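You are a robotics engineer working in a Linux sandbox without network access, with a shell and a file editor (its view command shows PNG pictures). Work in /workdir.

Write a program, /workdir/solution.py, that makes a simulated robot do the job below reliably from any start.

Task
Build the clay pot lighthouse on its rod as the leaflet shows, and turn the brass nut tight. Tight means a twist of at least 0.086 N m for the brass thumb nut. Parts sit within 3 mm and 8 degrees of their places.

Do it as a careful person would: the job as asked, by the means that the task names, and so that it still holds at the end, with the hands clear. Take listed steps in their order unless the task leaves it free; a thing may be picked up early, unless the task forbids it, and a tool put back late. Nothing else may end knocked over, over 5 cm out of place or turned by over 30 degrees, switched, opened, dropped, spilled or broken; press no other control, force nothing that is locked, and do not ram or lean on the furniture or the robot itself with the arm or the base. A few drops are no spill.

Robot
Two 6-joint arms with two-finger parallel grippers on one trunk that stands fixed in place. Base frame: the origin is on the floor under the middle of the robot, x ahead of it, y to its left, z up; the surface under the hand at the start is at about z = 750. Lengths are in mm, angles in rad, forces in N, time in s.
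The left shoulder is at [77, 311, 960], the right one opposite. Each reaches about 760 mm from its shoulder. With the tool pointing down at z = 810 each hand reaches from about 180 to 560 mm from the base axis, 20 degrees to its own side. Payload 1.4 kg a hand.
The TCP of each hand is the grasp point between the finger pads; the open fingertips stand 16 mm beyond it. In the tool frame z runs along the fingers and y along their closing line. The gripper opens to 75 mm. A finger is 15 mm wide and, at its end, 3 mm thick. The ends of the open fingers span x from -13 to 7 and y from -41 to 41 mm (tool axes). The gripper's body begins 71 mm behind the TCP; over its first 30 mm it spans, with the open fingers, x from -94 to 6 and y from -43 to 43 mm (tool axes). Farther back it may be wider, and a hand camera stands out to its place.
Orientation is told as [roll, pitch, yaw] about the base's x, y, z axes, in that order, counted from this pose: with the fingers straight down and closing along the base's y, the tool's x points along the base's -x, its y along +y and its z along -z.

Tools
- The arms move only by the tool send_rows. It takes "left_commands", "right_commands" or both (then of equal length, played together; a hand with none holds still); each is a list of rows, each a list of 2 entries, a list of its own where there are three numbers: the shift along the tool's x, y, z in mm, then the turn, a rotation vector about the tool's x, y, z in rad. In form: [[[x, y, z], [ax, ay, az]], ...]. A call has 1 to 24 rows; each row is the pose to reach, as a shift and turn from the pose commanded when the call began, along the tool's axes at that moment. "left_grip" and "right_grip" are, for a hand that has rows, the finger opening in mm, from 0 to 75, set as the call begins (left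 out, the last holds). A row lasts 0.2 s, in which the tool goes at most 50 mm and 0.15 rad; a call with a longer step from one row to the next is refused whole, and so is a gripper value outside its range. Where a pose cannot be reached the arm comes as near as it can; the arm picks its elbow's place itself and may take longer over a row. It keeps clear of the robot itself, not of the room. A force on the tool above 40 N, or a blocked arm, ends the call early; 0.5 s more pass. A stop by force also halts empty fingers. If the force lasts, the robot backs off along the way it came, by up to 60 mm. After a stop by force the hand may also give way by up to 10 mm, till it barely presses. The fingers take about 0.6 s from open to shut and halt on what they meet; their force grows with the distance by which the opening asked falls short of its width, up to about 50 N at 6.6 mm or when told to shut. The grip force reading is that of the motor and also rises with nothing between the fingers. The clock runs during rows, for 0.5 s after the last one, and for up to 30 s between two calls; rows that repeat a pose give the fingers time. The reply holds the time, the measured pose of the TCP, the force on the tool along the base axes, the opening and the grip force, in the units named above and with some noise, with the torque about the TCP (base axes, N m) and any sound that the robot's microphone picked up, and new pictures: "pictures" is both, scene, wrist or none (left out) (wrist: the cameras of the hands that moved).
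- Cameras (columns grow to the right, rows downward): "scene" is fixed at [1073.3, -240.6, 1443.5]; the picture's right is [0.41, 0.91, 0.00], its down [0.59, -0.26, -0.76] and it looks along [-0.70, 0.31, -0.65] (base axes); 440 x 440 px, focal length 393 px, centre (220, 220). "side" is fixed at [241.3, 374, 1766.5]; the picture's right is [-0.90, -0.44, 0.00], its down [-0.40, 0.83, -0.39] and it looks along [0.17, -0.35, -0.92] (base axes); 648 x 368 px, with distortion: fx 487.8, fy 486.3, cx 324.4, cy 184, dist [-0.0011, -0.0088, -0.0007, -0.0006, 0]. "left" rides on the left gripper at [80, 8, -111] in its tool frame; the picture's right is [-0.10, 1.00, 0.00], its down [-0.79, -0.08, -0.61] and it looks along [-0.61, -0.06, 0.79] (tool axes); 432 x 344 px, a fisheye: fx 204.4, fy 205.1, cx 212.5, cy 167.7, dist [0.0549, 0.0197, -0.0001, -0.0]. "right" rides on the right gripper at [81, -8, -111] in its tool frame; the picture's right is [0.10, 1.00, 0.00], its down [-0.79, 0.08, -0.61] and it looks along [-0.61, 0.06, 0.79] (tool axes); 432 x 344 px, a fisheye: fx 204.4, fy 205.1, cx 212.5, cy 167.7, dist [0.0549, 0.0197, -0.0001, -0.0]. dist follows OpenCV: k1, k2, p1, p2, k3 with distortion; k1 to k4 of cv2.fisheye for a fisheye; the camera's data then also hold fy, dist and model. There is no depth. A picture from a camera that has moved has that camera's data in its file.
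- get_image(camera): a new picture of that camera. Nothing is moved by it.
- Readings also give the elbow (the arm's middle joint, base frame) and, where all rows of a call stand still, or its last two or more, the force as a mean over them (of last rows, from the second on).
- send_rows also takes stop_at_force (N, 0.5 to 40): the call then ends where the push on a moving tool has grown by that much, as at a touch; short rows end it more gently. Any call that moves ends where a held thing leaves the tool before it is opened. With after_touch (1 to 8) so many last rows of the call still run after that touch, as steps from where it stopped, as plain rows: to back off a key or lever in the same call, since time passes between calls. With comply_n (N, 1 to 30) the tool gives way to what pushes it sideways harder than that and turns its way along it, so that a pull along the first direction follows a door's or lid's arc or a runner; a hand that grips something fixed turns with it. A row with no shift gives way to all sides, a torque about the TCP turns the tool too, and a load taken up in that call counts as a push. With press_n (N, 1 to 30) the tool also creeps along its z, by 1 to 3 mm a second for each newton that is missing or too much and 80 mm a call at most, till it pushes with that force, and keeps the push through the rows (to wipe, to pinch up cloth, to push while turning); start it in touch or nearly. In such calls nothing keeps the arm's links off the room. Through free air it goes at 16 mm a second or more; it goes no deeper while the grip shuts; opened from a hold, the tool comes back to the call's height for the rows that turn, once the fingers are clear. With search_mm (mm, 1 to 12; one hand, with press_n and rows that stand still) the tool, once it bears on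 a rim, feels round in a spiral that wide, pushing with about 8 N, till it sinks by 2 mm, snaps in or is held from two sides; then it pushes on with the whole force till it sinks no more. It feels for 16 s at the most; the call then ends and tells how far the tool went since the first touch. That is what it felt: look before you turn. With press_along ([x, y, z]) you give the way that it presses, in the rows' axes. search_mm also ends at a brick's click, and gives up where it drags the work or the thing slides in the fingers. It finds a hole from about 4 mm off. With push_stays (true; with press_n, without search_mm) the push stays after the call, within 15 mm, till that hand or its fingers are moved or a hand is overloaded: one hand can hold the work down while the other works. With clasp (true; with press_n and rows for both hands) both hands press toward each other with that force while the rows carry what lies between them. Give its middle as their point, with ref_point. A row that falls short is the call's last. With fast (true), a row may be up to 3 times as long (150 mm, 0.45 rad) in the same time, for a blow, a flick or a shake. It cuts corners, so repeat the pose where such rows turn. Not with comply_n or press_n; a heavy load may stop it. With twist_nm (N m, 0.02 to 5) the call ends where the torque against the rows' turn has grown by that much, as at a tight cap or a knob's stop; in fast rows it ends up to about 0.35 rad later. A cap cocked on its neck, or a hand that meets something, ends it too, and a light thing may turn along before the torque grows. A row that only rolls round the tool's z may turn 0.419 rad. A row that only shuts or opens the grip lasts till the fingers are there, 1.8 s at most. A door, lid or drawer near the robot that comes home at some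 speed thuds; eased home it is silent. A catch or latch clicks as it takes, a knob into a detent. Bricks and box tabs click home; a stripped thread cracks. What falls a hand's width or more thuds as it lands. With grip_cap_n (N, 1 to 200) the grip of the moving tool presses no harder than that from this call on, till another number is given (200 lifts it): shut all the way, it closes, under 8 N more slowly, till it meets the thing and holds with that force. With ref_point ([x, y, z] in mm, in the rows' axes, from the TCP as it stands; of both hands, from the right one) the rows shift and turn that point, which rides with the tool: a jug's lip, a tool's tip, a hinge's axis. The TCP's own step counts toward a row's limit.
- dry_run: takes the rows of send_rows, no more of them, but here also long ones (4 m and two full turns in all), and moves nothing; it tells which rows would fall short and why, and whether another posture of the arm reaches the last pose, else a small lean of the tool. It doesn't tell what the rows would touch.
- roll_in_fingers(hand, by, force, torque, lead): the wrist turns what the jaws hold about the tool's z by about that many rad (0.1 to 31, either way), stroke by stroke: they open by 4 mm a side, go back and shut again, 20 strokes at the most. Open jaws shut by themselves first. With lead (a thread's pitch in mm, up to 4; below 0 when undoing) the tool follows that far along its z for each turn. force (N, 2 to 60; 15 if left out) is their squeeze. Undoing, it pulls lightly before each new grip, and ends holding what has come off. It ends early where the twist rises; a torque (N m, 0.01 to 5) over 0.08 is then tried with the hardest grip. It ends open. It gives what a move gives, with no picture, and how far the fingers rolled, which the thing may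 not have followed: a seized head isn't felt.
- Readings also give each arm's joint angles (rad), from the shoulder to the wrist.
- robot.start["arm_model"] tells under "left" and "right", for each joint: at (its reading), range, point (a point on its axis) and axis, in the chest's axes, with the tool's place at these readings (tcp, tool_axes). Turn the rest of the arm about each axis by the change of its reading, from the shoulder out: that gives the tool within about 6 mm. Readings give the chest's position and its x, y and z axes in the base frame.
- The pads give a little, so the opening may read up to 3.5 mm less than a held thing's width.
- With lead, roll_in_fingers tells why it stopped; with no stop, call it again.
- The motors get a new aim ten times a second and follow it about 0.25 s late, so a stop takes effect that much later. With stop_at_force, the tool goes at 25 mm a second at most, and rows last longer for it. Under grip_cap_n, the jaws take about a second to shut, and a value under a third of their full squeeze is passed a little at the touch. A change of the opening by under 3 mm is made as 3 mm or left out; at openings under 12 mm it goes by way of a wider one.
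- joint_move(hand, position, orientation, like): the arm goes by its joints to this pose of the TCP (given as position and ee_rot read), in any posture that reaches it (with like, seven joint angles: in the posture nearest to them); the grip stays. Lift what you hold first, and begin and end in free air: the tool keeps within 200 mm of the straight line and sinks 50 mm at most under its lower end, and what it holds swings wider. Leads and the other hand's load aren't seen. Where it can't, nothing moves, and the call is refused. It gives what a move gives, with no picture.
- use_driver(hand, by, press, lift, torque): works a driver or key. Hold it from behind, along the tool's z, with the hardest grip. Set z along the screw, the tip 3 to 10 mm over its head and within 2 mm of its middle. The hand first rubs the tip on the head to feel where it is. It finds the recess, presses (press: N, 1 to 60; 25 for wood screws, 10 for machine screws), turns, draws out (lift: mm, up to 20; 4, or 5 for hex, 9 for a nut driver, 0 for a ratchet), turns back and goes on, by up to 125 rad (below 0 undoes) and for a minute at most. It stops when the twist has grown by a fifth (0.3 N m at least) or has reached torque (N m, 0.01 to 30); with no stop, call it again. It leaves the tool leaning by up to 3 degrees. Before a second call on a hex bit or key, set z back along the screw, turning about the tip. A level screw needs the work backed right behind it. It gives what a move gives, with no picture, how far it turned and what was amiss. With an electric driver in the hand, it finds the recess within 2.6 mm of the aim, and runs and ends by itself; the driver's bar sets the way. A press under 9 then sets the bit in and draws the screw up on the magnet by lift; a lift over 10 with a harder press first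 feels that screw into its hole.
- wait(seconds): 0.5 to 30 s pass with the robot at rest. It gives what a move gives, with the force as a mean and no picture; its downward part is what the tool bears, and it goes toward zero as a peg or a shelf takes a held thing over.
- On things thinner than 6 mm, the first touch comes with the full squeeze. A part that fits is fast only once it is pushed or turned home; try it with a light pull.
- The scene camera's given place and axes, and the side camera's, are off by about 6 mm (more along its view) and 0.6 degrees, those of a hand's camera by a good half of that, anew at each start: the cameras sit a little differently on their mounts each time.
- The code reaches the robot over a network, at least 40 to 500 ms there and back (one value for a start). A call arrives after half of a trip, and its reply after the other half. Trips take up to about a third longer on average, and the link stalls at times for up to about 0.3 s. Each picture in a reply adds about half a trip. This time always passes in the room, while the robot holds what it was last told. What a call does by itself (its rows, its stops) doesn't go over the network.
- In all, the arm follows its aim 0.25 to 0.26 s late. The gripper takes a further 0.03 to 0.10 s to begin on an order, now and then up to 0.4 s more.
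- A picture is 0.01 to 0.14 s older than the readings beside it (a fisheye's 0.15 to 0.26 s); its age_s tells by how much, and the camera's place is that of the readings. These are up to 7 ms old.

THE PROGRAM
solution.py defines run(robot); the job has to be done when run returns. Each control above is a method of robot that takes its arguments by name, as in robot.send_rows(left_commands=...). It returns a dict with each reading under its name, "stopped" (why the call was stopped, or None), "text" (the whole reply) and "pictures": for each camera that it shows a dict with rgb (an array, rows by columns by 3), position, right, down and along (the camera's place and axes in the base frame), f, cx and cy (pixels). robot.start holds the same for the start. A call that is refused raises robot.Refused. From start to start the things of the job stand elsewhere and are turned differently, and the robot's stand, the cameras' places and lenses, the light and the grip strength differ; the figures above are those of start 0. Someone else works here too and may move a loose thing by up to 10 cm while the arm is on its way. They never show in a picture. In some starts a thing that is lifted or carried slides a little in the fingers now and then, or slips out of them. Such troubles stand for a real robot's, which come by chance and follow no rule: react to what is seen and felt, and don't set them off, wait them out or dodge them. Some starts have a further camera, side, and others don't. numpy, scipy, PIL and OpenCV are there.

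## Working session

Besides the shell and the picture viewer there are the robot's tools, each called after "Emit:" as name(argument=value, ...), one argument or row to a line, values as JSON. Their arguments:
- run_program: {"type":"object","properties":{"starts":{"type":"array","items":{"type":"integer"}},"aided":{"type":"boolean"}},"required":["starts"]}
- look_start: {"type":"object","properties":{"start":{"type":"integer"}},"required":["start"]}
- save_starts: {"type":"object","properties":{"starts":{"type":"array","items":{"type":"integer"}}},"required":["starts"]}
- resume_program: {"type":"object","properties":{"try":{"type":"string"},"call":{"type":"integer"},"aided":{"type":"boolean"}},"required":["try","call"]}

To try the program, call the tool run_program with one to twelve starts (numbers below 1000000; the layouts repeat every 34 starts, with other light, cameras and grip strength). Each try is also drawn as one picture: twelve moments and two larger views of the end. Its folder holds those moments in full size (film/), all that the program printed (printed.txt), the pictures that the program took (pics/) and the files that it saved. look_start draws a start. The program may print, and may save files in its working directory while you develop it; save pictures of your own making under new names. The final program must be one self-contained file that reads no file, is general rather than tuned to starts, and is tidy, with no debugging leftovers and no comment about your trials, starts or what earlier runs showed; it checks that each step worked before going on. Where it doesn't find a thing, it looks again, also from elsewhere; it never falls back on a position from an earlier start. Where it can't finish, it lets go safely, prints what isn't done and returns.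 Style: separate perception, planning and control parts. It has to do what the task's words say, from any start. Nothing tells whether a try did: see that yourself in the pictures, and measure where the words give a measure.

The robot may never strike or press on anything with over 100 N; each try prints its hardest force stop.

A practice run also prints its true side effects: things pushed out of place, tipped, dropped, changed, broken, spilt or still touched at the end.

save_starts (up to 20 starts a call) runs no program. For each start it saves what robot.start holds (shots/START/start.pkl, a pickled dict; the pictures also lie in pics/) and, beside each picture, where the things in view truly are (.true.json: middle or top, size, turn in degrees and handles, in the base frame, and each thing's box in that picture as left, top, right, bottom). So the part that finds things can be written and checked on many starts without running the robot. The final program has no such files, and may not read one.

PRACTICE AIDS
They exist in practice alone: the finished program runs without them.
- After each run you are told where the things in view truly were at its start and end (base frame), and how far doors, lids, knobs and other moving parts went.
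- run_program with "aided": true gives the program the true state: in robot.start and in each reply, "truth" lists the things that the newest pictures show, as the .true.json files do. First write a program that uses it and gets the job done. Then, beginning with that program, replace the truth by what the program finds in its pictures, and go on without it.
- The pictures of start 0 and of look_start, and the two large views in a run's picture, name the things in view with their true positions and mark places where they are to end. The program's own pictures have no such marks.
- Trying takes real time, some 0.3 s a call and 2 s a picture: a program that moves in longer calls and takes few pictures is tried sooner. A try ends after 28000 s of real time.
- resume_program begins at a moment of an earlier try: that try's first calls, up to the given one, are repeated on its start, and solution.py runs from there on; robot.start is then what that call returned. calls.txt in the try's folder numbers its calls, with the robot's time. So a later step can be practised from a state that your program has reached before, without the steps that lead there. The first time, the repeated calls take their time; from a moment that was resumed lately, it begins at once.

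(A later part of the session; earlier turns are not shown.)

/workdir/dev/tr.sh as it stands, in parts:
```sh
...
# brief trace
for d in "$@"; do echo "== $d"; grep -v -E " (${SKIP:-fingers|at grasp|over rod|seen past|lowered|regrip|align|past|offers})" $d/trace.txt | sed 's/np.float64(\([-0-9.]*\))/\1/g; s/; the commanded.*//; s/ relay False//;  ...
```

```bash
cd /workdir; cp -r src dev/vers/src_035; for d in runs/035_*; do echo "== $d"; grep -E "TROUBLE|found|slid|short \[|set down|real|relay True" $d/trace.txt | sed 's/; the commanded.*//' | cut -c1-170; echo "strokes $(grep -c regrip $d/trace.txt) align $(grep -c ' align' $d/trace.txt) past $(grep -c '[0-9] past' $d/trace.txt)"; grep twist $d/trace.txt | tail -6 | sed 's/.*twist//' | tr '\n' ' '; echo; done
```

```text
== runs/035_start106
476/746 real 1631 cpu 36
strokes 20 align 10 past 8
 [0.1  0.18] 14.9  [0.01 0.09] 11.7  [0.   0.05] 14.6  [0.22 0.09] 13.3  [0.25 0.38] 12.3  [0.26 0.23] 9.8 
== runs/035_start107
477/667 real 1477 cpu 35
strokes 24 align 11 past 8
 [0.03 0.1 ] 12.9  [0.07 0.15] 13.5  [0.13 0.08] 13.4  [0.03 0.12] 12.5  [0.22 0.3 ] 14.2  [0.43 0.4 ] 11.4 
== runs/035_start110
232/277 grasp lantern left lean 4 cost 12.4 open 52 relay True at [213. 413. 787.] z [ 0.  0. -1.]
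245/300 set down lantern [[  0.    0.    1. ]
257/313 found {'lantern': [[-0.0, -0.0, 1.0], [465.2, 138.8, 759.0]]}
500/728 real 1551 cpu 37
strokes 20 align 10 past 9
 [0.02 0.17] 12.5  [0.1  0.19] 12.3  [0.29 0.4 ] 13.9  [0.12 0.38] 12.7  [0.4  0.32] 12.5  [0.31 0.2 ] 12.7 
== runs/035_start111
487/709 real 1460 cpu 40
strokes 22 align 10 past 9
 [0.16 0.32] 12.7  [0.24 0.26] 10.9  [0.16 0.49] 14.3  [0.18 0.35] 11.9  [0.41 0.36] 11.0  [0.15 0.16] 12.6 
== runs/035_start113
464/713 real 1522 cpu 36
strokes 19 align 11 past 9
 [0.11 0.1 ] 12.1  [0.11 0.11] 12.2  [0.36 0.36] 12.6  [0.19 0.4 ] 14.1  [0.26 0.33] 11.5  [0.25 0.26] 12.4 
== runs/035_start114
200/229 TROUBLE the rod does not find the hole of the medium pot
205/237 set down medium pot [[   0.     0.     1. ]
311/331 TROUBLE the rod does not find the hole of the medium pot
316/339 set down medium pot [[   0.     0.     1. ]
431/451 TROUBLE there is no clear way for the left arm
435/458 set down short spacer [[   0.     0.     1. ]
450/476 TROUBLE the left arm stopped: stopped in row 5 (left hand): the held thing left the tool
457/480 found {'short spacer': [[-0.7, 0.7, 0.0], [391.3, -150.7, 768.7]]}
504/533 found {}
512/554 found {'small pot': [[0.0, 0.0, 1.0], [205.5, 309.9, 759.1]]}
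557/616 found {'railed gallery': [[-0.0, -0.0, 1.0], [487.6, -332.4, 750.1]]}
836/1078 real 2380 cpu 72
strokes 20 align 40 past 25
 [-0.01  0.14] 13.9  [-0.02  0.16] 13.9  [0.03 0.19] 12.4  [0.26 0.35] 11.8  [0.24 0.27] 14.4  [0.24 0.41] 13.2 
== runs/035_start116
242/325 grasp lantern left lean 112 cost 23.4 open 52 relay True at [608. 317. 767.] z [ 0.4 -0.  -0.9]
257/350 set down lantern [[  0.9   0.5   0. ]
517/821 real 1701 cpu 40
strokes 20 align 13 past 8
 [0.15 0.15] 16.8  [0.04 0.16] 12.6  [0.   0.11] 13.4  [0.21 0.26] 12.4  [0.29 0.51] 14.2  [0.29 0.44] 12.2 
== runs/035_start117
281/383 short ["right hand out of reach, approached as far as the arm can: row 4 (row 4: the arm would meet the robot's body; short by 3.0 mm and 0.0 rad)"]
282/385 TROUBLE the right arm fell short
286/390 short ["right hand out of reach, approached as far as the arm can: row 3 (row 3: the arm would meet the robot's body; short by 8.0 mm and 0.0 rad)"]
287/392 TROUBLE the right arm fell short
292/404 short ["left hand out of reach, approached as far as the arm can: row 4 (row 4: the arm would meet the robot's body; short by 4.0 mm and 0.0 rad)"]
294/405 short ["left hand out of reach, approached as far as the arm can: row 1 (row 1: the arm would meet the robot's body; short by 6.0 mm and 0.0 rad)"]
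295/406 short ["left hand out of reach, approached as far as the arm can: row 1 (row 1: the arm would meet the robot's body; short by 6.0 mm and 0.0 rad)"]
296/407 short ["left hand out of reach, approached as far as the arm can: row 1 (row 1: the arm would meet the robot's body; short by 6.0 mm and 0.0 rad)"]
297/408 short ["left hand out of reach, approached as far as the arm can: row 1 (row 1: the arm would meet the robot's body; short by 6.0 mm and 0.0 rad)"]
298/409 short ["left hand out of reach, approached as far as the arm can: row 1 (row 1: the arm would meet the robot's body; short by 6.0 mm and 0.0 rad)"]
299/410 short ["left hand out of reach, approached as far as the arm can: row 1 (row 1: the arm would meet the robot's body; short by 6.0 mm and 0.0 rad)"]
301/418 TROUBLE the fingers did not close on the lantern roof as they should
307/433 short ["right hand out of reach, approached as far as the arm can: row 4 (row 4: the arm would meet the robot's body; short by 6.0 mm and 0.0 rad)"]
309/435 short ["right hand out of reach, approached as far as the arm can: row 1 (row 1: the arm would meet the robot's body; short by 6.0 mm and 0.0 rad)"]
310/436 short ["right hand out of reach, approached as far as the arm can: row 1 (row 1: the arm would meet the robot's body; short by 5.0 mm and 0.0 rad)"]
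311/436 short ["right hand out of reach, approached as far as the arm can: row 1 (row 1: the arm would meet the robot's body; short by 6.0 mm and 0.0 rad)"]
312/438 short ["right hand out of reach, approached as far as the arm can: row 1 (row 1: the arm would meet the robot's body; short by 6.0 mm and 0.0 rad)"]
313/438 short ["right hand out of reach, approached as far as the arm can: row 1 (row 1: the arm would meet the robot's body; short by 6.0 mm and 0.0 rad)"]
314/439 short ["right hand out of reach, approached as far as the arm can: row 1 (row 1: the arm would meet the robot's body; short by 5.0 mm and 0.0 rad)"]
316/447 TROUBLE the fingers did not close on the lantern roof as they should
316/447 grasp lantern roof left lean 20 cost 14.8 open 68 relay True at [240.  58. 777.] z [ 0.1  0.  -1. ]
545/897 real 1931 cpu 52
strokes 22 align 11 past 9
 [0.09 0.11] 14.7  [0.17 0.19] 14.6  [0.15 0.39] 12.4  [0.36 0.29] 13.1  [0.32 0.43] 14.0  [0.24 0.5 ] 13.5 
```

View /workdir/runs/035_start114/film.png

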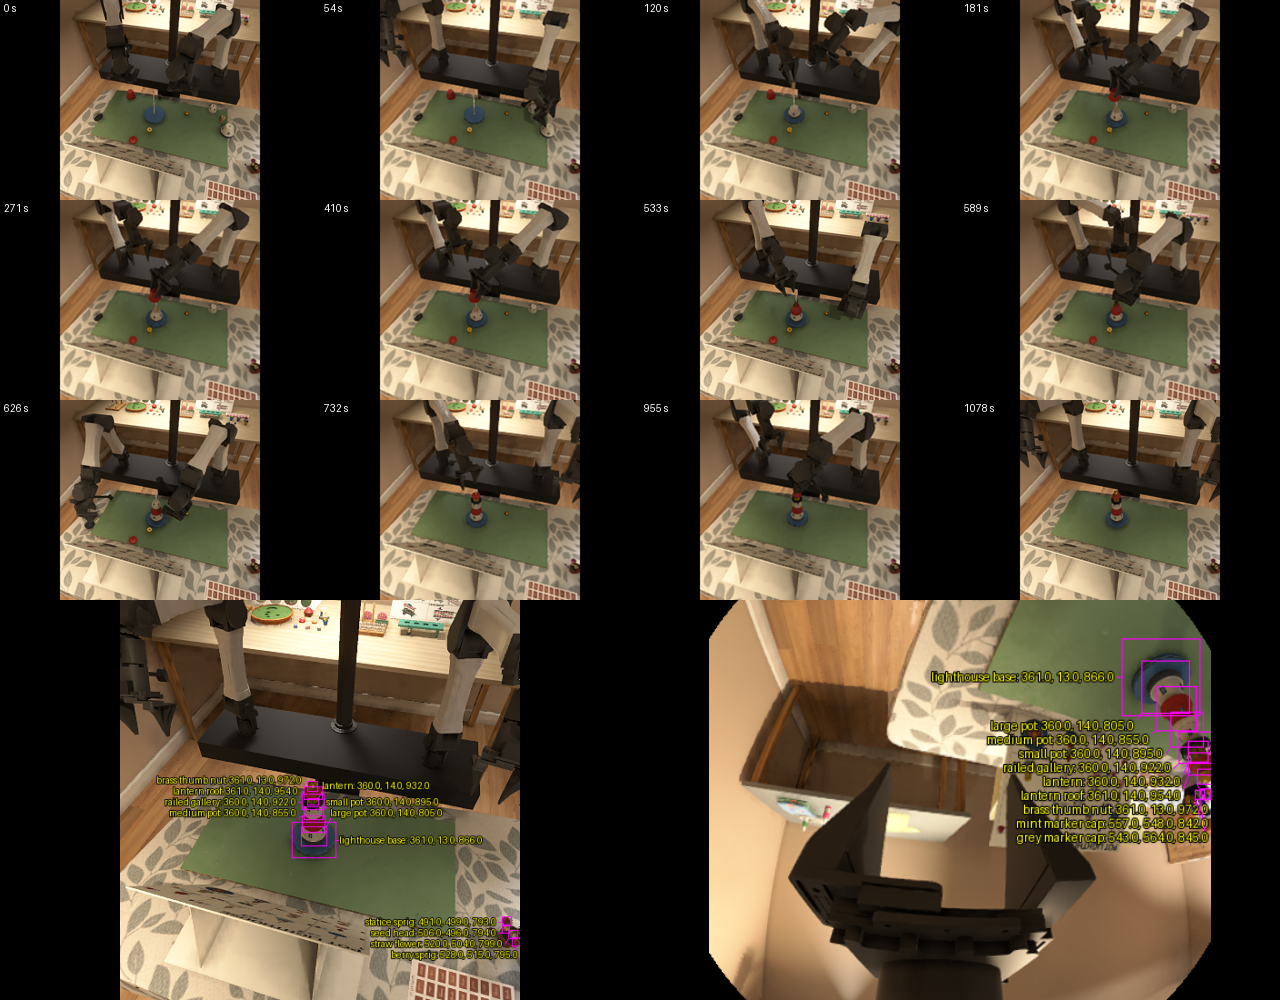

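```bash
cd /workdir; ls; wc -l src/*.py; ls runs | tail -12; cat dev/mk.sh; cat dev/tail.py
```

```text
__pycache__
dev
lib0.py
m_scene0.png
m_scene1.png
m_scene2.png
pics
runs
shots
solution.py
src
start0
t1.py
t2.py
v.png
v2.png
   194 src/1_geometry.py
   226 src/2_things.py
   161 src/3_world.py
   217 src/4_view.py
   333 src/5_perceive.py
   418 src/6_plan.py
   121 src/7_arms.py
   642 src/8_build.py
  2312 total
033_start87
033_start89
034_start10
034_start25
035_start106
035_start107
035_start110
035_start111
035_start113
035_start114
035_start116
035_start117
#!/bin/sh
cd /workdir; (echo "import os; os.environ['OMP_NUM_THREADS']=os.environ['OPENBLAS_NUM_THREADS']='1'"; cat src/*.py "$@" dev/tail.py) > solution.py; python3 -m py_compile solution.py


_run = run
def run(robot):
    import pickle, time, traceback, sys, copy
    global LOG
    log = [('start', {}, robot.start)]; out = open('trace.txt', 'w'); t0 = time.time(); state = {'t': 0}; snaps = []
    class Spy:
        Refused = robot.Refused; start = robot.start
        def __getattr__(s, name):
            def call(**k):
                r = getattr(robot, name)(**k); log.append((name, k, r)); state['t'] = r.get('time', state['t'])
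                for p in r.get('pictures', {}).values(): p['call'] = len(log) - 1
                return r
            return call
    def LOG(*a): print('%d/%.0f' % (len(log) - 1, state['t']), *a, file=out, flush=True)
    track = Perception.track
    def spy_track(self, view, *a, **k):
        seen = track(self, view, *a, **k); w = self.world
        snaps.append((view.picture.get('call'), set(seen), copy.deepcopy(dict(slots=w.slots, state=w.state, anchor=w.anchor, parent=w.parent, reading=w.reading, opening=w.opening, names=list(w.shape), tones=self.board_colours))))
        return seen
    Perception.track = spy_track
    np.set_printoptions(suppress=True, linewidth=200)
    try: _run(Spy())
    except Exception: LOG(traceback.format_exc()); print('CRASH', traceback.format_exc()[-400:])
    finally:
        LOG('real', round(time.time() - t0), 'cpu', round(time.process_time()))
        for _, _, r in log[1:]:
            for p in r.get('pictures', {}).values(): p['rgb'] = cv2.imencode('.png', p['rgb'])[1]
        pickle.dump(log, open('log.pkl', 'wb')); pickle.dump(snaps, open('snaps.pkl', 'wb'))
```

```bash
cd /workdir; cat src/8_build.py
```

```text
GENTLE_SQUEEZE, FULL_SQUEEZE = 15, 200
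EMPTY = 12.0       # fingers that have closed this far hold no part
HIGH_FLOOR, LOW_FLOOR = BOARD_TOP + ROD_TOP + 12, BOARD_TOP + 65


class Pilot:
    """Takes the arms from place to place by clear ways."""

    def __init__(self, arms, planner):
        self.arms, self.planner, self.world = arms, planner, arms.world

    def space(self, hand, floor=None, ignore=(), opening=None):
        world = self.world
        return Space(world, hand, opening or world.opening[hand], ignore, world.joints(OTHER[hand]), floor)

    def _go(self, hand, tools, floor, opening=None):
        space = self.space(hand, floor, opening=opening)
        for goal in self.world.solve(hand, np.reshape(tools[:5], (-1, 4, 4))):
            if joint_room(goal) > 0 and space.clearance(goal) > 0:
                way = space.route(self.world.joints(hand), goal)
                if way is not None:
                    self.arms.glide(hand, way[1:], opening=opening)
                    return True
        return False

    def travel(self, hand, tools, floor=None, opening=None):
        """Go to the first of these poses to which there is a clear way, if need be after the other arm has left."""
        if not self._go(hand, tools, floor, opening):
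            self.rest(OTHER[hand], np.array(tools[:1]), floor)
            if not self._go(hand, tools, floor, opening):
                raise Trouble(f"there is no clear way for the {hand} arm")

    def rest(self, hand, busy=None, floor=None):
        self._go(hand, self.planner.rest_poses(hand, busy), floor)

    def make_room(self, hand, busy):
        """Send the other arm away if it stands near where this one is going to work."""
        other = OTHER[hand]
        space = Space(self.world, other, FULL_OPENING, SHAPES, self.world.solve(hand, busy))
        if space.clearance(self.world.joints(other)) < 12:
            self.rest(other, busy)

    def post_observer(self, hand, busy):
        """Bring the other hand's camera to where it sees the rod from the side."""
        other = OTHER[hand]
        posts, here = self.planner.observe_from(other, busy), self.world.pose(other)
        there = any(travel(difference(post, here)) < 30 for post in posts[:4])
        if not there and not self._go(other, posts, None, FULL_OPENING):
            self.make_room(hand, busy)


class Scout:
    """Gets the pictures that perception needs."""

    def __init__(self, robot, eyes, pilot):
        self.robot, self.eyes, self.pilot, self.world = robot, eyes, pilot, eyes.world
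        self.fixed_cameras = [camera for camera in robot.start["pictures"] if camera not in HANDS]
        self.overview = []       # the views of the last look round, while nothing has changed

    def picture(self, camera):
        return self.robot.get_image(camera=camera)["pictures"][camera]

    def look(self, *cameras, first=()):
        """Take pictures in; gives their views and, for each, the bodies seen."""
        views = [self.eyes.view(camera, self.picture(camera)) for camera in cameras]
        seen = []
        for view in views:
            self.eyes.revisit(view)
            seen.append(self.eyes.track(view, first))
        return views, seen

    def _look_round(self, targets, floor):
        """Pictures of the places given for each free hand, with the readings of their time."""
        shots = []
        for hand in [hand for hand in targets if not self.world.parts_on(hand)]:
            for target, roll in zip(targets[hand], itertools.cycle((0, 22, -22))):
                tools = self.pilot.planner.look_at(hand, target, floor, roll * DEG)
                with suppress(Trouble):
                    if len(tools):
                        self.pilot.travel(hand, tools, floor, FULL_OPENING)
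                        shots.append((hand, self.picture(hand), dict(self.world.reading)))
            self.pilot.rest(hand, floor=floor)
        return shots + [(camera, self.picture(camera), dict(self.world.reading)) for camera in self.fixed_cameras]

    def _views(self, shots):
        views = []
        for camera, picture, readings in shots:
            for hand in HANDS:
                self.world.set_reading(hand, readings[hand])
            views.append(self.eyes.view(camera, picture))
        return views

    def survey(self):
        """Find the board, learn the errors of arms and cameras, and find all parts."""
        eyes, world = self.eyes, self.world
        for hand in HANDS:
            raised = shift(*world.pose(hand)[:2, 3], HIGH_FLOOR + 70) @ attitude(0, 20 * DEG)
            self.pilot.arms.line(hand, raised, opening=FULL_OPENING)
        views = [eyes.view(camera, self.picture(camera)) for camera in self.fixed_cameras]
        if not eyes.find_board(views):
            views += [eyes.view(hand, self.picture(hand)) for hand in HANDS]
            if not eyes.find_board(views):
                raise Trouble("the board is not to be seen")
        eyes.calibrate(views)
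        shots = self._look_round(self.pilot.planner.survey_targets(1.0), HIGH_FLOOR)
        for hand in HANDS:
            pictures = [picture for camera, picture, _ in shots if camera == hand]
            if not pictures:
                raise Trouble(f"the {hand} hand cannot look at the board")
            eyes.fit_fingers(hand, [self.robot.start["pictures"][hand]] + pictures)
        views = self._views(shots)
        for hand in HANDS:
            eyes.learn_arm([view for view in views if view.hand == hand])
        self.overview = self._views(shots)
        eyes.calibrate(self.overview)
        eyes.search([BASE], self.overview)
        if BASE not in world.shape:
            self.find(BASE)
        eyes.calibrate(self.overview)
        eyes.search(eyes.astray(), self.overview)
        eyes.calibrate(self.overview)

    def _search(self, name, views, least):
        names = [name] if name == BASE else list(dict.fromkeys([name] + self.eyes.astray()))
        found = self.eyes.search(names, views, least)
        LOG("found", {name: self.world.pose(name)[:3, 2:].T.round(1).tolist() for name in found})
        return name in found

    def find(self, name, near=None, closely=False):
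        """Look for a body from ever more places, and at first round where it was."""
        self.overview = []
        if not closely and self._search(name, self.look(*self.fixed_cameras, *HANDS)[0], SURE_MERIT):
            return
        planner, floor = self.pilot.planner, HIGH_FLOOR if name == BASE else LOW_FLOOR
        rounds = [] if near is None else [({hand: [near] for hand in HANDS}, SURE_MERIT)]
        rounds += [(planner.survey_targets(1.0), (SURE_MERIT + LEAST_MERIT) / 2), (planner.survey_targets(1.5), LEAST_MERIT)]
        for targets, least in rounds:
            self.overview = self._views(self._look_round(targets, floor))
            self.eyes.calibrate(self.overview)
            if self._search(name, self.overview, least):
                return
        raise Missing(f"the {name} is not to be found")

    def check_base(self, seen):
        """Whether the base is still in its place, given the bodies just seen; if not, it is looked for."""
        if any(BASE in names for names in seen) or any(BASE in names for names in self.look(*self.fixed_cameras, first=[BASE])[1]):
            return True
        self.find(BASE, near=self.world.pose(BASE)[:3, 3])
        return False


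class Picker:
    """Takes parts from the board and leaves them there."""

    def __init__(self, scout):
        self.scout, self.eyes, self.world, self.pilot = scout, scout.eyes, scout.world, scout.pilot
        self.arms, self.planner = self.pilot.arms, self.pilot.planner

    def choose(self, part):
        """A grasp of the part or, where there is none, of a neighbour that is in the way."""
        grasp = self.planner.fetch(part) or self.planner.make_way(part)
        if grasp is None:
            last = self.world.middle(part)
            self.eyes.lose(part.name)
            self.scout.find(part.name, near=last, closely=True)
            raise Trouble(f"no hand can take the {part.name} where it is")
        LOG(f"grasp {grasp.part.name} {grasp.hand} lean {np.degrees(np.arccos(-grasp.hold[2, 2])):.0f} cost {grasp.cost:.1f} open {grasp.opening:.0f} relay {grasp.set_down is not None} at {grasp.tool[:3, 3].round()} z {grasp.tool[:3, 2].round(1)}")
        return grasp

    def pick(self, part):
        """Lift the part or its neighbour; gives the grasp, or None if things were not as planned."""
        grasp = self.choose(part)
        try:
            if not self._approach(grasp):
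                return None
            self._take(grasp)
        except Trouble:
            self.planner.failed.append(grasp)
            raise
        self.planner.failed.clear()
        return grasp

    def _approach(self, grasp):
        """Bring the hand over the part and see whether it stands as planned."""
        world, part, hand, hover = self.world, grasp.part, grasp.hand, hover_over(grasp.tool)
        self.pilot.make_room(hand, np.array([grasp.tool, hover]))
        self.pilot.travel(hand, [hover, shift(z=35) @ hover], opening=grasp.opening)
        views, _ = self.scout.look("scene", hand, first=[part.name])
        if not self.eyes.confirm(part.name, views[1], views[:1] + self.scout.overview):
            last = world.middle(part)
            world.forget(part.name)
            self.planner.failed.append(grasp)
            self.scout.find(part.name, near=last)
            return False
        if self.eyes.astray() and self.eyes.search(self.eyes.astray(), views, SURE_MERIT):
            return False
        change = difference(grasp.on(world.pose(part.name)).tool, grasp.tool)
        return length(change[:3]) < 9 and length(change[3:]) < 9 * DEG

    def _close_round(self, grasp):
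        """Come down round the part and close, gently at first; gives its pose in the hand."""
        world, arms, name, hand = self.world, self.arms, grasp.part.name, grasp.hand

        def error():
            return difference(grasp.on(world.pose(name)).tool, world.pose(hand))[:3]

        arms.line(hand, shift(z=6) @ grasp.on(world.pose(name)).tool, pace=14)
        (view,), (seen,) = self.scout.look(hand, first=[name])
        if self.eyes.misses[name]:
            world.loosen(name, spread((5, 5, 0), 0))
            self.eyes.fit_body(view, name)
        LOG("at grasp", error().round(1), name in seen)
        if length(error() + (0, 0, 6)) > 11:
            raise Trouble(f"the {name} is not between the fingers")
        arms.settle(hand, error, 1.2, 1.2)
        held = inverse(world.pose(hand)) @ grasp.on(world.pose(name)).pose
        for squeeze in (GENTLE_SQUEEZE, FULL_SQUEEZE):
            arms.grip(hand, 0, squeeze)
            if squeeze < 100: LOG("width", world.opening[hand], "error", error().round(1))
            if abs(world.opening[hand] - grasp.width) > 3.5 + 0.08 * grasp.width:
                raise Trouble(f"the fingers did not close on the {name} as they should")
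        return squared_up(grasp.part, held)

    def _take(self, grasp):
        world, arms, part, hand = self.world, self.arms, grasp.part, grasp.hand
        try:
            held = self._close_round(grasp)
        except Trouble:
            world.loosen(part.name, spread((6, 6, 0), 0))
            self.eyes.tumbled.add(part.name)
            self.scout.overview = []
            arms.line(hand, hover_over(world.pose(hand)), pace=20, opening=grasp.opening, wait=True)
            raise
        world.put(part.name, world.pose(hand) @ held, spread((1.2, 0.6, 1.2), (1.5, 2, 1.5)), hand)
        self._lift(hand, part, LIFT)
        self.check_hold(hand, part)

    def _is_at_rod(self, part):
        return length(self.world.middle(part)[:2] - self.world.pose(BASE)[:2, 3]) < 30

    def _lift(self, hand, part, rise):
        """Raise a held part so far, and off the rod if it is on it."""
        if self._is_at_rod(part):
            rise = BOARD_TOP + rod_heights(part)[0] - self.world.pose(part.name)[2, 3]
        if rise > 3:
            self.arms.line(hand, shift(z=rise) @ self.world.pose(hand), pace=16)

    def check_hold(self, hand, part):
        if self.world.opening[hand] < EMPTY:
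            raise Trouble(f"the {part.name} has slipped out of the fingers")

    def see_held(self, hand, part, cameras):
        """Measure how the part sits in the fingers, where it may have slid; gives the bodies seen."""
        self.check_hold(hand, part)
        self.world.loosen(part.name, spread((1.5, 0.3, 1.5), (1, 3, 1)))
        views, seen = self.scout.look(*cameras, first=[part.name])
        if part.name in seen[0]:
            return seen
        for wider in (1, 2):
            self.world.loosen(part.name, wider * spread((4, 0.7, 4), (2, 8, 2)))
            if self.eyes.fit_body(views[0], part.name):
                LOG("slid in the fingers")
                return self.scout.look(*cameras, first=[part.name])[1]
        raise Trouble(f"the {part.name} is not to be seen in the fingers")

    def set_down(self, grasp):
        """Leave the held part on the board as planned."""
        world, arms, part, hand = self.world, self.arms, grasp.part, grasp.hand
        tool = grasp.set_down @ grasp.hold
        self.pilot.make_room(hand, np.array([tool, hover_over(tool)]))
        self.pilot.travel(hand, [shift(z=LIFT) @ tool, shift(z=LIFT + 30) @ tool])
        with suppress(Trouble):
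            self.see_held(hand, part, [hand])
        self.check_hold(hand, part)
        tool, left = self.planner.landing(part, grasp.set_down, hand)
        LOG("set down", part.name, left[:3, 2:].T.round(1), difference(tool, grasp.set_down @ grasp.hold).round(2))
        arms.line(hand, shift(z=2) @ tool, pace=14)
        arms.settle(hand, lambda: tool[:3, 3] - world.pose(hand)[:3, 3], 3, 1)
        left = shift(*(world.pose(hand)[:2, 3] - tool[:2, 3])) @ left
        arms.grip(hand, grasp.opening)
        world.put(part.name, left, spread((4, 4, 0.4), (3, 3, 8) if left[2, 2] < 0.9 else 0.2))
        self.eyes.tumbled.add(part.name)
        self.scout.overview = []
        arms.line(hand, hover_over(world.pose(hand)), pace=20)

    def empty_hands(self):
        """Put down what a hand still holds after a failed step, or look for it if it has fallen."""
        world, arms = self.world, self.arms
        for hand, part in [(hand, part) for hand in HANDS for part in world.parts_on(hand)]:
            arms.grip(hand, 0)
            width = world.opening[hand]
            if width < EMPTY:
                at_rod, below = self._is_at_rod(part), np.r_[world.pose(hand)[:2, 3], BOARD_TOP]
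                self.eyes.lose(part.name)
                world.loosen(BASE, spread((4, 4, 0), 0))
                arms.grip(hand, FULL_OPENING)
                arms.line(hand, (backed_off if at_rod else hover_over)(world.pose(hand)), pace=22)
                self.scout.find(part.name, near=below)
                continue
            self._lift(hand, part, BOARD_TOP + LIFT - world.middle(part)[2] + part.shape.extent)
< truncated lines 303-355 >
...(hand, part))
        self.arms.line(hand, shift(*offset) @ tool, pace=14)
        for _ in range(4):
            self.arms.settle(hand, error, 0.6, 2.0)
            seen = self.picker.see_held(hand, part, (hand, OTHER[hand]))
            LOG("align", error().round(1), "sd", np.sqrt(np.diag(self.world.doubt(part.name, BASE)))[:3].round(2), [[n in names for n in (part.name, BASE)] for names in seen], "tilt", np.degrees(self.world.pose(part.name)[:2, 2]).round(1))
            if not self.scout.check_base(seen):
                raise Trouble("the base has moved")
            if length(error()[:2]) < 1.6:
                break
        self.arms.settle(hand, error, 0.5, 2.5)

    def thread(self, hand, part, spin):
        """Lower the part till the rod is through its hole."""
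        entry = rod_heights(part)[1]
        for back, aside in ((0.3, 0), (0, 0), (2, 0), (-2, 0), (0, 2), (0, -2)):
            self.align(hand, part, spin, turn(Z, spin)[:3, :3] @ (-back, aside, 0))
            self.move_to(hand, part, entry - 17, pace=5)
            self.picker.check_hold(hand, part)
            self.world.loosen(BASE, spread((1.5, 1.5, 0), 0))
            LOG("past", self.bore_error(part, entry - 5)[2].round(1), self.arms.reply[hand + "_force"])
            if self.bore_error(part, entry - 5)[2] > 3:
                # The part may have given way in the fingers, so the pictures have to agree.
                self.picker.see_held(hand, part, (hand, OTHER[hand]))
                miss = self.bore_error(part, entry - 5)
                LOG("seen past", miss.round(1))
                if miss[2] > 4 and length(miss[:2]) < 4.5:
                    return
            self.move_to(hand, part, entry + 3, pace=8)
        raise Trouble(f"the rod does not find the hole of the {part.name}")

    def let_go(self, hand, part, height):
        """Open the fingers; the part is to come to rest on the rod with its foot at this height."""
        world = self.world
        self.arms.grip(hand, open_width(part.width))
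        if world.opening[hand] < open_width(part.width) - 5:       # the fingers have caught in something
            self.arms.grip(hand, part.width + 6)
            self.arms.line(hand, shift(z=12) @ world.pose(hand), pace=6)
            self.arms.grip(hand, open_width(part.width))
        world.put(part.name, world.pose(BASE) @ shift(z=height), spread((1.2, 1.2, 3), (2, 2, 0)), BASE)
        world.loosen(BASE, spread((4, 4, 0), 0))

    def lower(self, hand, part, spin):
        """Slide the threaded part down as far as the hand clears the rod, and leave it there."""
        world, arms = self.world, self.arms
        height, tool = self.planner.lowest_on_rod(hand, part, spin)
        with suppress(Trouble):      # wherever the hand is stopped, the rod guides the part home
            if tool[2, 3] < world.pose(hand)[2, 3]:
                arms.line(hand, tool, pace=12)
            LOG("lowered", self.bore_error(part, part.seat).round(1), "short", height - part.seat, arms.reply[hand + "_force"])
            arms.settle(hand, lambda: (0, 0, 1) * np.minimum(self.bore_error(part, height - 0.5), 0), 1, 1.5)
        self.let_go(hand, part, part.seat)
        arms.line(hand, backed_off(world.pose(hand)), pace=22)

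    def check_seat(self, hand, part, height):
        """See that the part is on the rod with its foot no higher than this."""
        world = self.world
        for wider in (0, 25):
            world.loosen(part.name, spread((0, 0, wider), 0))
            seen = self.scout.look(hand, OTHER[hand], first=[BASE, part.name])[1]
            if any(part.name in names for names in seen):
                pose = inverse(world.pose(BASE)) @ world.pose(part.name)
                LOG("seat", (pose[:3, 3] - (0, 0, part.seat)).round(1), np.degrees(pose[:2, 2]).round(1), [[n in names for n in (part.name, BASE)] for names in seen], "base", world.pose(BASE)[:2, 3].round(1))
                if world.pose(part.name)[2, 3] < BOARD_TOP + height + 7:
                    return
                self.scout.eyes.tumbled.add(part.name)
                world.put(part.name, world.pose(part.name), spread(2, 3))
                raise Trouble(f"the {part.name} has not slid down to its place")
        self.scout.eyes.lose(part.name)
        raise Trouble(f"the {part.name} is not to be seen on the rod")

    def mount(self, hand, part):
        spin = self.bring_over_rod(hand, part)
        self.thread(hand, part, spin)
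        self.lower(hand, part, spin)
        self.check_seat(hand, part, part.seat)


PITCH, NUT_RESTS = 1.0, ROD_TOP - 2      # the thread's lead, and the height at which the nut meets it
TIGHT_TWIST = 0.086                      # N m
TWIST_PER_LAG = 0.17 / DEG               # N m for each rad by which the soft wrist trails its aim
HOLD_DOWN = 14.0                         # N on the nut, so that the tower does not spin along


class NutTurner:
    """Starts the nut on the rod and turns it down, stroke by stroke, till it is tight."""

    def __init__(self, stacker):
        self.stacker, self.scout, self.world, self.pilot = stacker, stacker.scout, stacker.world, stacker.pilot
        self.arms, self.planner = stacker.arms, stacker.planner
        self.turned = 0.0

    def orbit(self, height, spins, hold=NUT_HOLD):
        return list(self.planner.on_rod(height, np.asarray(spins), hold))

    @staticmethod
    def spins(first, last, step=6.5 * DEG):
        return np.linspace(first, last, int(abs(last - first) / step) + 2)[1:]

    @property
    def height(self):
        return self.world.pose(NUT.name)[2, 3] - BOARD_TOP

    def mount(self, hand):
        """Set the held nut on the rod and give it a first turn before letting go."""
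        world, stacker = self.world, self.stacker
        spin = stacker.bring_over_rod(hand, NUT)
        stacker.align(hand, NUT, spin)
        stacker.move_to(hand, NUT, NUT_RESTS - 1.5, pace=3)
        hold, spins = self.planner.hold_of(hand, NUT), self.spins(spin, spin - 100 * DEG)
        joints = world.solve(hand, np.array(self.orbit(NUT_RESTS, spins, hold)))
        fit = (joint_room(joints) > 0.12) & (self.pilot.space(hand, ignore=SHAPES).clearance(np.nan_to_num(joints)) > 15)
        spins = np.r_[spin, spins[np.cumprod(fit) > 0]]
        LOG("nut down", stacker.bore_error(NUT, NUT_RESTS).round(1), "first turn", np.degrees(spin - spins[-1]).round())
        self.arms.press_through(hand, self.orbit(NUT_RESTS - 0.7, np.r_[spins, spins[-1]], hold), [3] * len(spins) + [0])
        self.turned = 0.0
        stacker.let_go(hand, NUT, NUT_RESTS)
        self.arms.line(hand, shift(z=14) @ world.pose(hand), pace=10)
        stacker.check_seat(hand, NUT, NUT_RESTS)

    def _take_station(self):
        """Bring a hand over the nut; gives it with the two ends of its stroke."""
        for _ in range(3):
            hand, left, right = self.planner.nut_station()
            LOG("sweep", hand, np.degrees([left, right]).round())
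            if left - right < 25 * DEG:
                raise Trouble("no hand can turn the nut")
            busy = np.array(self.orbit(NUT_RESTS, np.linspace(left, right, 7)[[3, 0, 1, 2, 4, 5, 6]]))
            self.pilot.post_observer(hand, busy)
            self.pilot.travel(hand, self.orbit(NUT_RESTS + 30, [left]), opening=open_width(NUT.width))
            if self.scout.check_base(self.scout.look(OTHER[hand], hand, first=[BASE, NUT.name])[1]):
                return hand, left, right
        raise Trouble("the tower is not to be seen")

    def _swing_back(self, hand, at, left, *then):
        poses = self.orbit(self.height + 9, [at]) + self.orbit(self.height + 13, self.spins(at, left))
        self.arms.line(hand, *poses, *then, pace=9, opening=NUT.width + 20, wait=True)

    def _regrip(self, hand, at, left, squeeze):
        """Swing the open hand back over the nut, come down round it by sight and close."""
        world, arms = self.world, self.arms

        def error():
            return (self.orbit(self.height, [left])[0] - world.pose(hand))[:3, 3]

        self._swing_back(hand, at, left, *self.orbit(self.height + 1, [left]))
        world.loosen(BASE, spread((3, 3, 0), 0))
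        world.loosen(NUT.name, spread((0.2, 0.2, 0.3), (0.5, 0.5, 0)))
        seen = self.scout.look(OTHER[hand], hand, first=[BASE, NUT.name])[1]
        LOG("regrip", error().round(1), "nut", (inverse(world.pose(BASE)) @ world.pose(NUT.name))[:3, 3].round(1), [[n in names for n in (NUT.name, BASE)] for names in seen], "base", world.pose(BASE)[:2, 3].round(1))
        if not any(names & {BASE, NUT.name} for names in seen):
            raise Trouble("the nut is not to be seen between the fingers")
        arms.settle(hand, error, 1.2, 2.0)
        arms.grip(hand, 0, squeeze)
        if abs(world.opening[hand] - NUT.width) > 4.5:
            raise Trouble("the fingers did not close on the nut")

    def _run_down(self, hand, left, right):
        """Spin the nut down its free thread, drawing the tower back where it wanders; gives the hand's last turn."""
        world, at = self.world, left
        home = world.pose(BASE)[:2, 3]
        while self.turned < 2 * np.pi * (NUT_RESTS - NUT.seat) / PITCH:
            self._regrip(hand, at, left, GENTLE_SQUEEZE)
            descent = PITCH * (left - right) / (2 * np.pi)
            drift = np.r_[np.clip(0.5 * (home - world.pose(BASE)[:2, 3]), -3, 3), -descent]
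            tools = self.orbit(self.height - 0.3, self.spins(left, right))
            self.arms.line(hand, *(shift(*drift * (k + 1) / len(tools)) @ tool for k, tool in enumerate(tools)))
            world.anchor[NUT.name] = shift(z=-descent) @ world.anchor[NUT.name]
            self.turned, at = self.turned + left - right, right
        return at

    def _twists(self, hand, left, right, height, push):
        """Turn in four steps while pressing down; yields the twist of each as the motors and the wrist's lag tell it."""
        arms = self.arms
        height -= 0.2 * push        # the hand truly stands lower than it reads under this push
        arms.press_through(hand, self.orbit(height, [left] * 5), np.linspace(0, push, 6)[1:])
        stops = np.linspace(left, right, 5)
        for first, last in zip(stops, stops[1:]):
            spins = self.spins(first, last, 5 * DEG)
            arms.press_through(hand, self.orbit(height, spins), [push] * len(spins))
            lag = difference(self.world.pose(hand), self.orbit(height, [last])[0])[5]
            yield last, np.array([arms.reply[hand + "_moment"][2], TWIST_PER_LAG * lag])

    def _pull_tight(self, hand, at, left, right):
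        """Turn on till the twist stays well over what is asked, as its readings are rough."""
        self._swing_back(hand, at, left)
        idle = [twist for _, twist in self._twists(hand, left, right, self.height + 13, 0)]
        LOG("free", np.array(idle).T.round(2).tolist())
        at, proofs = right, 0
        for _ in range(36):
            self._regrip(hand, at, left, FULL_SQUEEZE)
            before, height, firmest = 0.0, self.height, 0.0
            for (at, twist), offset in zip(self._twists(hand, left, right, height, HOLD_DOWN), idle):
                now = min(twist - offset)
                LOG("twist", (twist - offset).round(2), self.arms.reply[hand + "_force"][2])
                before, firmest = now, max(firmest, min(before, now))
                if firmest > 2.3 * TIGHT_TWIST:
                    proofs += 1
                    break
            self.arms.press_through(hand, self.orbit(height - 0.2 * HOLD_DOWN, [at] * 3), np.linspace(HOLD_DOWN, 0, 4)[1:])
            proofs += firmest > 1.4 * TIGHT_TWIST
            if proofs >= 2:
                return
        raise Trouble("the nut does not come tight")

    def _lift_off(self, hand):
        self.arms.line(hand, shift(z=30) @ self.world.pose(hand), pace=12, opening=open_width(NUT.width), wait=True)

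    def tighten(self):
        """Run the nut down its thread, then turn it tight while pressing the tower on the board."""
        hand, left, right = self._take_station()
        middle, half = (left + right) / 2, min((left - right) / 2, 45 * DEG)
        try:
            self._pull_tight(hand, self._run_down(hand, left, right), middle + half, middle - half)
        except Trouble:
            self._lift_off(hand)
            if self.scout.check_base(self.scout.look(hand, OTHER[hand], first=[BASE])[1]):
                self.stacker.check_seat(hand, NUT, NUT_RESTS)
            raise
        self._lift_off(hand)


class Builder:
    """Carries the job out step by step and tries a failed step again."""

    TRIES = 14

    def __init__(self, robot):
        eyes = Perception(robot.start)
        self.world = eyes.world
        self.pilot = Pilot(Arms(robot, self.world), Planner(self.world))
        self.scout = Scout(robot, eyes, self.pilot)
        self.picker = Picker(self.scout)
        self.stacker = Stacker(self.picker)
        self.turner = NutTurner(self.stacker)

    def step(self):
        """Do the next thing that is due; True once the nut is tight."""
        self.picker.empty_hands()
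        part = self.world.due()
        if part is None:
            self.turner.tighten()
            return True
        if part.name not in self.world.shape:
            self.scout.find(part.name)
        elif grasp := self.picker.pick(part):
            if grasp.set_down is not None:
                self.picker.set_down(grasp)
            elif part is NUT:
                self.turner.mount(grasp.hand)
            else:
                self.stacker.mount(grasp.hand, part)
        return False

    def build(self):
        self.scout.survey()
        tries, reason = Counter(), "the part does not come within reach"
        while tries[self.world.due()] < self.TRIES:
            tries[self.world.due()] += 1
            try:
                if self.step():
                    return
            except (Trouble, ValueError) as trouble:
                reason = trouble
                tries[self.world.due()] += 6 * isinstance(trouble, Missing)
                LOG("TROUBLE", trouble)
        raise Trouble(reason)

    def stand_clear(self):
        """Leave whatever is held in a safe place and draw both arms back."""
        if "board" not in self.world.shape:
            return
        with suppress(Trouble):
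            self.picker.empty_hands()
        for hand in HANDS:
            with suppress(Trouble):
                self.pilot.rest(hand, floor=None if BASE in self.world.shape else HIGH_FLOOR)


def run(robot):
    builder = Builder(robot)
    try:
        builder.build()
        print("The lighthouse is built and its nut is tight.")
    except Trouble as trouble:
        missing = [part.name for part in PARTS if part not in builder.world.parts_on(BASE)]
        print(f"Not done: {trouble}. Not on the rod: {', '.join(missing) or 'nothing'}. The nut is not tight.")
    builder.stand_clear()
```

```bash
cd /workdir; sed -n 300,358p src/8_build.py; cat src/7_arms.py
```

```text
                self.scout.find(part.name, near=below)
                continue
            self._lift(hand, part, BOARD_TOP + LIFT - world.middle(part)[2] + part.shape.extent)
            pose = world.pose(part.name)
            aside = self.planner.put_aside(Grasp(part, hand, pose, inverse(pose) @ world.pose(hand), width, open_width(width), 0))
            if aside is None:
                raise Trouble(f"there is no place to leave the {part.name}")
            self.set_down(aside)


class Stacker:
    """Puts held parts on the rod."""

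    def __init__(self, picker):
        self.picker, self.scout, self.world, self.pilot = picker, picker.scout, picker.world, picker.pilot
        self.arms, self.planner = picker.arms, picker.planner

    def bore_error(self, part, height):
        """The shift that brings the part's hole onto the rod's axis, with its foot at this height."""
        bore = place(self.world.pose(part.name), np.array([0, 0, part.bore]))[0]
        return np.r_[self.world.pose(BASE)[:2, 3], BOARD_TOP + height + part.bore] - bore

    def move_to(self, hand, part, height, pace):
        """Raise or lower the held part till its foot is at this height."""
        self.arms.line(hand, shift(z=self.bore_error(part, height)[2]) @ self.world.pose(hand), pace=pace)

    def bring_over_rod(self, hand, part):
        """Carry the part over the rod and see both from two sides; gives the hand's heading there."""
        world, planner = self.world, self.planner
        for _ in range(5):
            hold = planner.hold_of(hand, part)
            spin, short, cost = planner.mount_spin(hand, part, hold)
            if not np.isfinite(cost):
                raise Trouble(f"the {part.name} cannot go on the rod as it is held")
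            busy = planner.mount_poses(part, spin, hold, short)
            self.pilot.make_room(hand, busy)
            self.pilot.travel(hand, busy[:1])
            self.pilot.post_observer(hand, busy)
            world.loosen(BASE, spread((1, 1, 0), 0))
            seen = self.picker.see_held(hand, part, (hand, OTHER[hand]))
            LOG("over rod", self.bore_error(part, rod_heights(part)[0]).round(1), "hold", to_vector(planner.hold_of(hand, part) @ inverse(hold)).round(2), [sorted(n[:5] for n in names) for names in seen])
            if self.scout.check_base(seen):
                poses = planner.mount_poses(part, spin, planner.hold_of(hand, part), short)
                in_reach = joint_room(world.solve(hand, poses[1:])).min() > 0.02
                if in_reach and travel(difference(poses[0], world.pose(hand))) < 60:
                    return spin
        raise Trouble(f"the {part.name} does not come to stand over the rod")

    def align(self, hand, part, spin, offset=np.zeros(3)):
        """Hold the part's hole just over the rod's tip."""
        entry = rod_heights(part)[1]

        def error():
            return self.bore_error(part, entry) + offset

        tool = self.planner.on_rod(entry + 1, spin, self.planner.hold_of(hand, part))
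        self.arms.line(hand, shift(*offset) @ tool, pace=14)
        for _ in range(4):
            self.arms.settle(hand, error, 0.6, 2.0)


# =============================================================================
# Control
# =============================================================================

class Trouble(Exception):
    """A step did not work out."""


class Missing(Trouble):
    """A thing is not to be found from anywhere."""


class Arms:
    """Moves the arms by rows and passes their readings on to the world."""

    def __init__(self, robot, world):
        self.robot, self.world, self.reply = robot, world, robot.start
        self.aim = dict(world.reading)

    def _note(self, reply):
        self.reply = reply
        for hand in HANDS:
            self.world.set_reading(hand, read_pose(reply, hand))
            self.world.opening[hand] = reply[hand + "_gripper_width"]

    def send(self, hand, aims, opening=None, squeeze=None):
        """Play poses, given as the motors read them, one to a row."""
        options = {key: value for key, value in ((hand + "_grip", opening), ("grip_cap_n", squeeze)) if value is not None}
        for first in range(0, len(aims), 24):
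            chunk = aims[first:first + 24]
            rows = [to_vector(inverse(self.aim[hand]) @ aim).reshape(2, 3).tolist() for aim in chunk]
            try:
                self._note(self.robot.send_rows(**{hand + "_commands": rows}, **options))
            except self.robot.Refused as refusal:
                raise Trouble(f"a move was refused: {refusal}") from refusal
            self.aim[hand], options = chunk[-1], {}
            if self.reply["stopped"]:
                self.aim = dict(self.world.reading)
                raise Trouble(f"the {hand} arm stopped: {self.reply['stopped']}")
            if "out of reach" in self.reply["text"]:
                LOG("short", [l for l in self.reply["text"].split("\n") if "reach" in l])
                self.aim[hand] = self.world.reading[hand]
                if length(difference(chunk[-1], self.aim[hand])[:3]) > 12:
                    raise Trouble(f"the {hand} arm fell short")

    def grip(self, hand, opening, squeeze=None):
        """Set the fingers; a part that shifts as they close may stop the call, which does no harm."""
        for _ in range(2):
            try:
                return self.send(hand, [self.aim[hand]], opening, squeeze)
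            except Trouble:
                if "left the tool" not in str(self.reply["stopped"]):
                    raise

    def glide(self, hand, waypoints, pace=38.0, opening=None, squeeze=None, wait=False):
        """Follow joint waypoints at so many mm a row, leading each joint by its friction."""
        start = self.world.joints(hand)
        corners = np.vstack([start, waypoints])
        if np.isnan(corners).any():
            raise Trouble(f"a pose is out of the {hand} arm's reach")
        way = np.vstack([np.linspace(a, b, 24, endpoint=False) for a, b in zip(corners, corners[1:])] + [corners[-1]])
        tools = link_frames(SHOULDER[hand], way)[-1]
        turns = Rotation.from_matrix(tools[1:, :3, :3] @ np.swapaxes(tools[:-1, :3, :3], 1, 2)).magnitude()
        clock = np.cumsum(np.r_[0, np.maximum(length(np.diff(tools[:, :3, 3], axis=0)) / pace, turns / 0.122) + 1e-9])
        strides = np.minimum(0.4 * np.arange(np.ceil(clock[-1] + 0.8), 0, -1), 1)
        times = np.cumsum(strides) / strides.sum() * clock[-1]
        joints = np.stack([np.interp(times, clock, column) for column in way.T], 1)
        lead = np.nan_to_num(joints_for(SHOULDER[hand], self.aim[hand]) - start)
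        aims = [self.aim[hand]] * wait
        for before, now in zip(np.vstack([start, joints]), joints):
            lead = np.clip(lead + now - before, -FRICTION_LAG, FRICTION_LAG)
            aims += self._steps(aims[-1] if aims else self.aim[hand], link_frames(SHOULDER[hand], now + lead)[-1])
        self.send(hand, aims, opening, squeeze)

    @staticmethod
    def _steps(last, aim):
        """As many rows as it takes to get from one aim to the next."""
        step = difference(aim, last)
        count = int(max(length(step[:3]) / 49, length(step[3:]) / 0.148)) + 1
        return [nudged(last, step * (k + 1) / count) for k in range(count)]

    def joints_at(self, hand, tools):
        """The joints for true tool poses near the present one, where its wobble still holds."""
        world = self.world
        here, wobble = world.pose(hand), world.state[world.slots[hand + " wobble"]]
        return world.solve(hand, np.array([
            nudged(tool, -wobble * np.exp(-travel(difference(tool, here)) / WOBBLE_RANGE)) for tool in tools]))

    def line(self, hand, *tools, **options):
        """Move straight from pose to pose."""
        poses = [self.world.pose(hand)]
        for tool in tools:
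            last, step = poses[-1], difference(tool, poses[-1])
            count = int(travel(step) / 20) + 1
            poses += [nudged(last, step * (k + 1) / count) for k in range(count)]
        self.glide(hand, self.joints_at(hand, poses[1:]), **options)

    def settle(self, hand, error, across, along):
        """Shift the aim till the error, a function that gives mm, is small across and along the vertical."""
        for _ in range(6):
            miss = error()
            blocked = travel(difference(self.aim[hand], self.world.reading[hand])) > 18
            if blocked or length(miss[:2]) <= across and abs(miss[2]) <= along:
                break
            self.send(hand, [shift(*0.7 * np.clip(miss, -8, 8)) @ self.aim[hand]])

    def pressing(self, hand, tool, force):
        """The aim at which the soft joints hold the tool at its pose while it presses straight down."""
        joints = self.joints_at(hand, [tool])[0]
        if np.isnan(joints).any():
            raise Trouble(f"a pose is out of the {hand} arm's reach")
        torques = -force * jacobian(link_frames(SHOULDER[hand], joints))[2] / 1000
        return link_frames(SHOULDER[hand], joints + torques / STIFFNESS)[-1]

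    def press_through(self, hand, tools, forces):
        aims = [self.aim[hand]]
        for tool, force in zip(tools, forces):
            aims += self._steps(aims[-1], self.pressing(hand, tool, force))
        self.send(hand, aims[1:])
```

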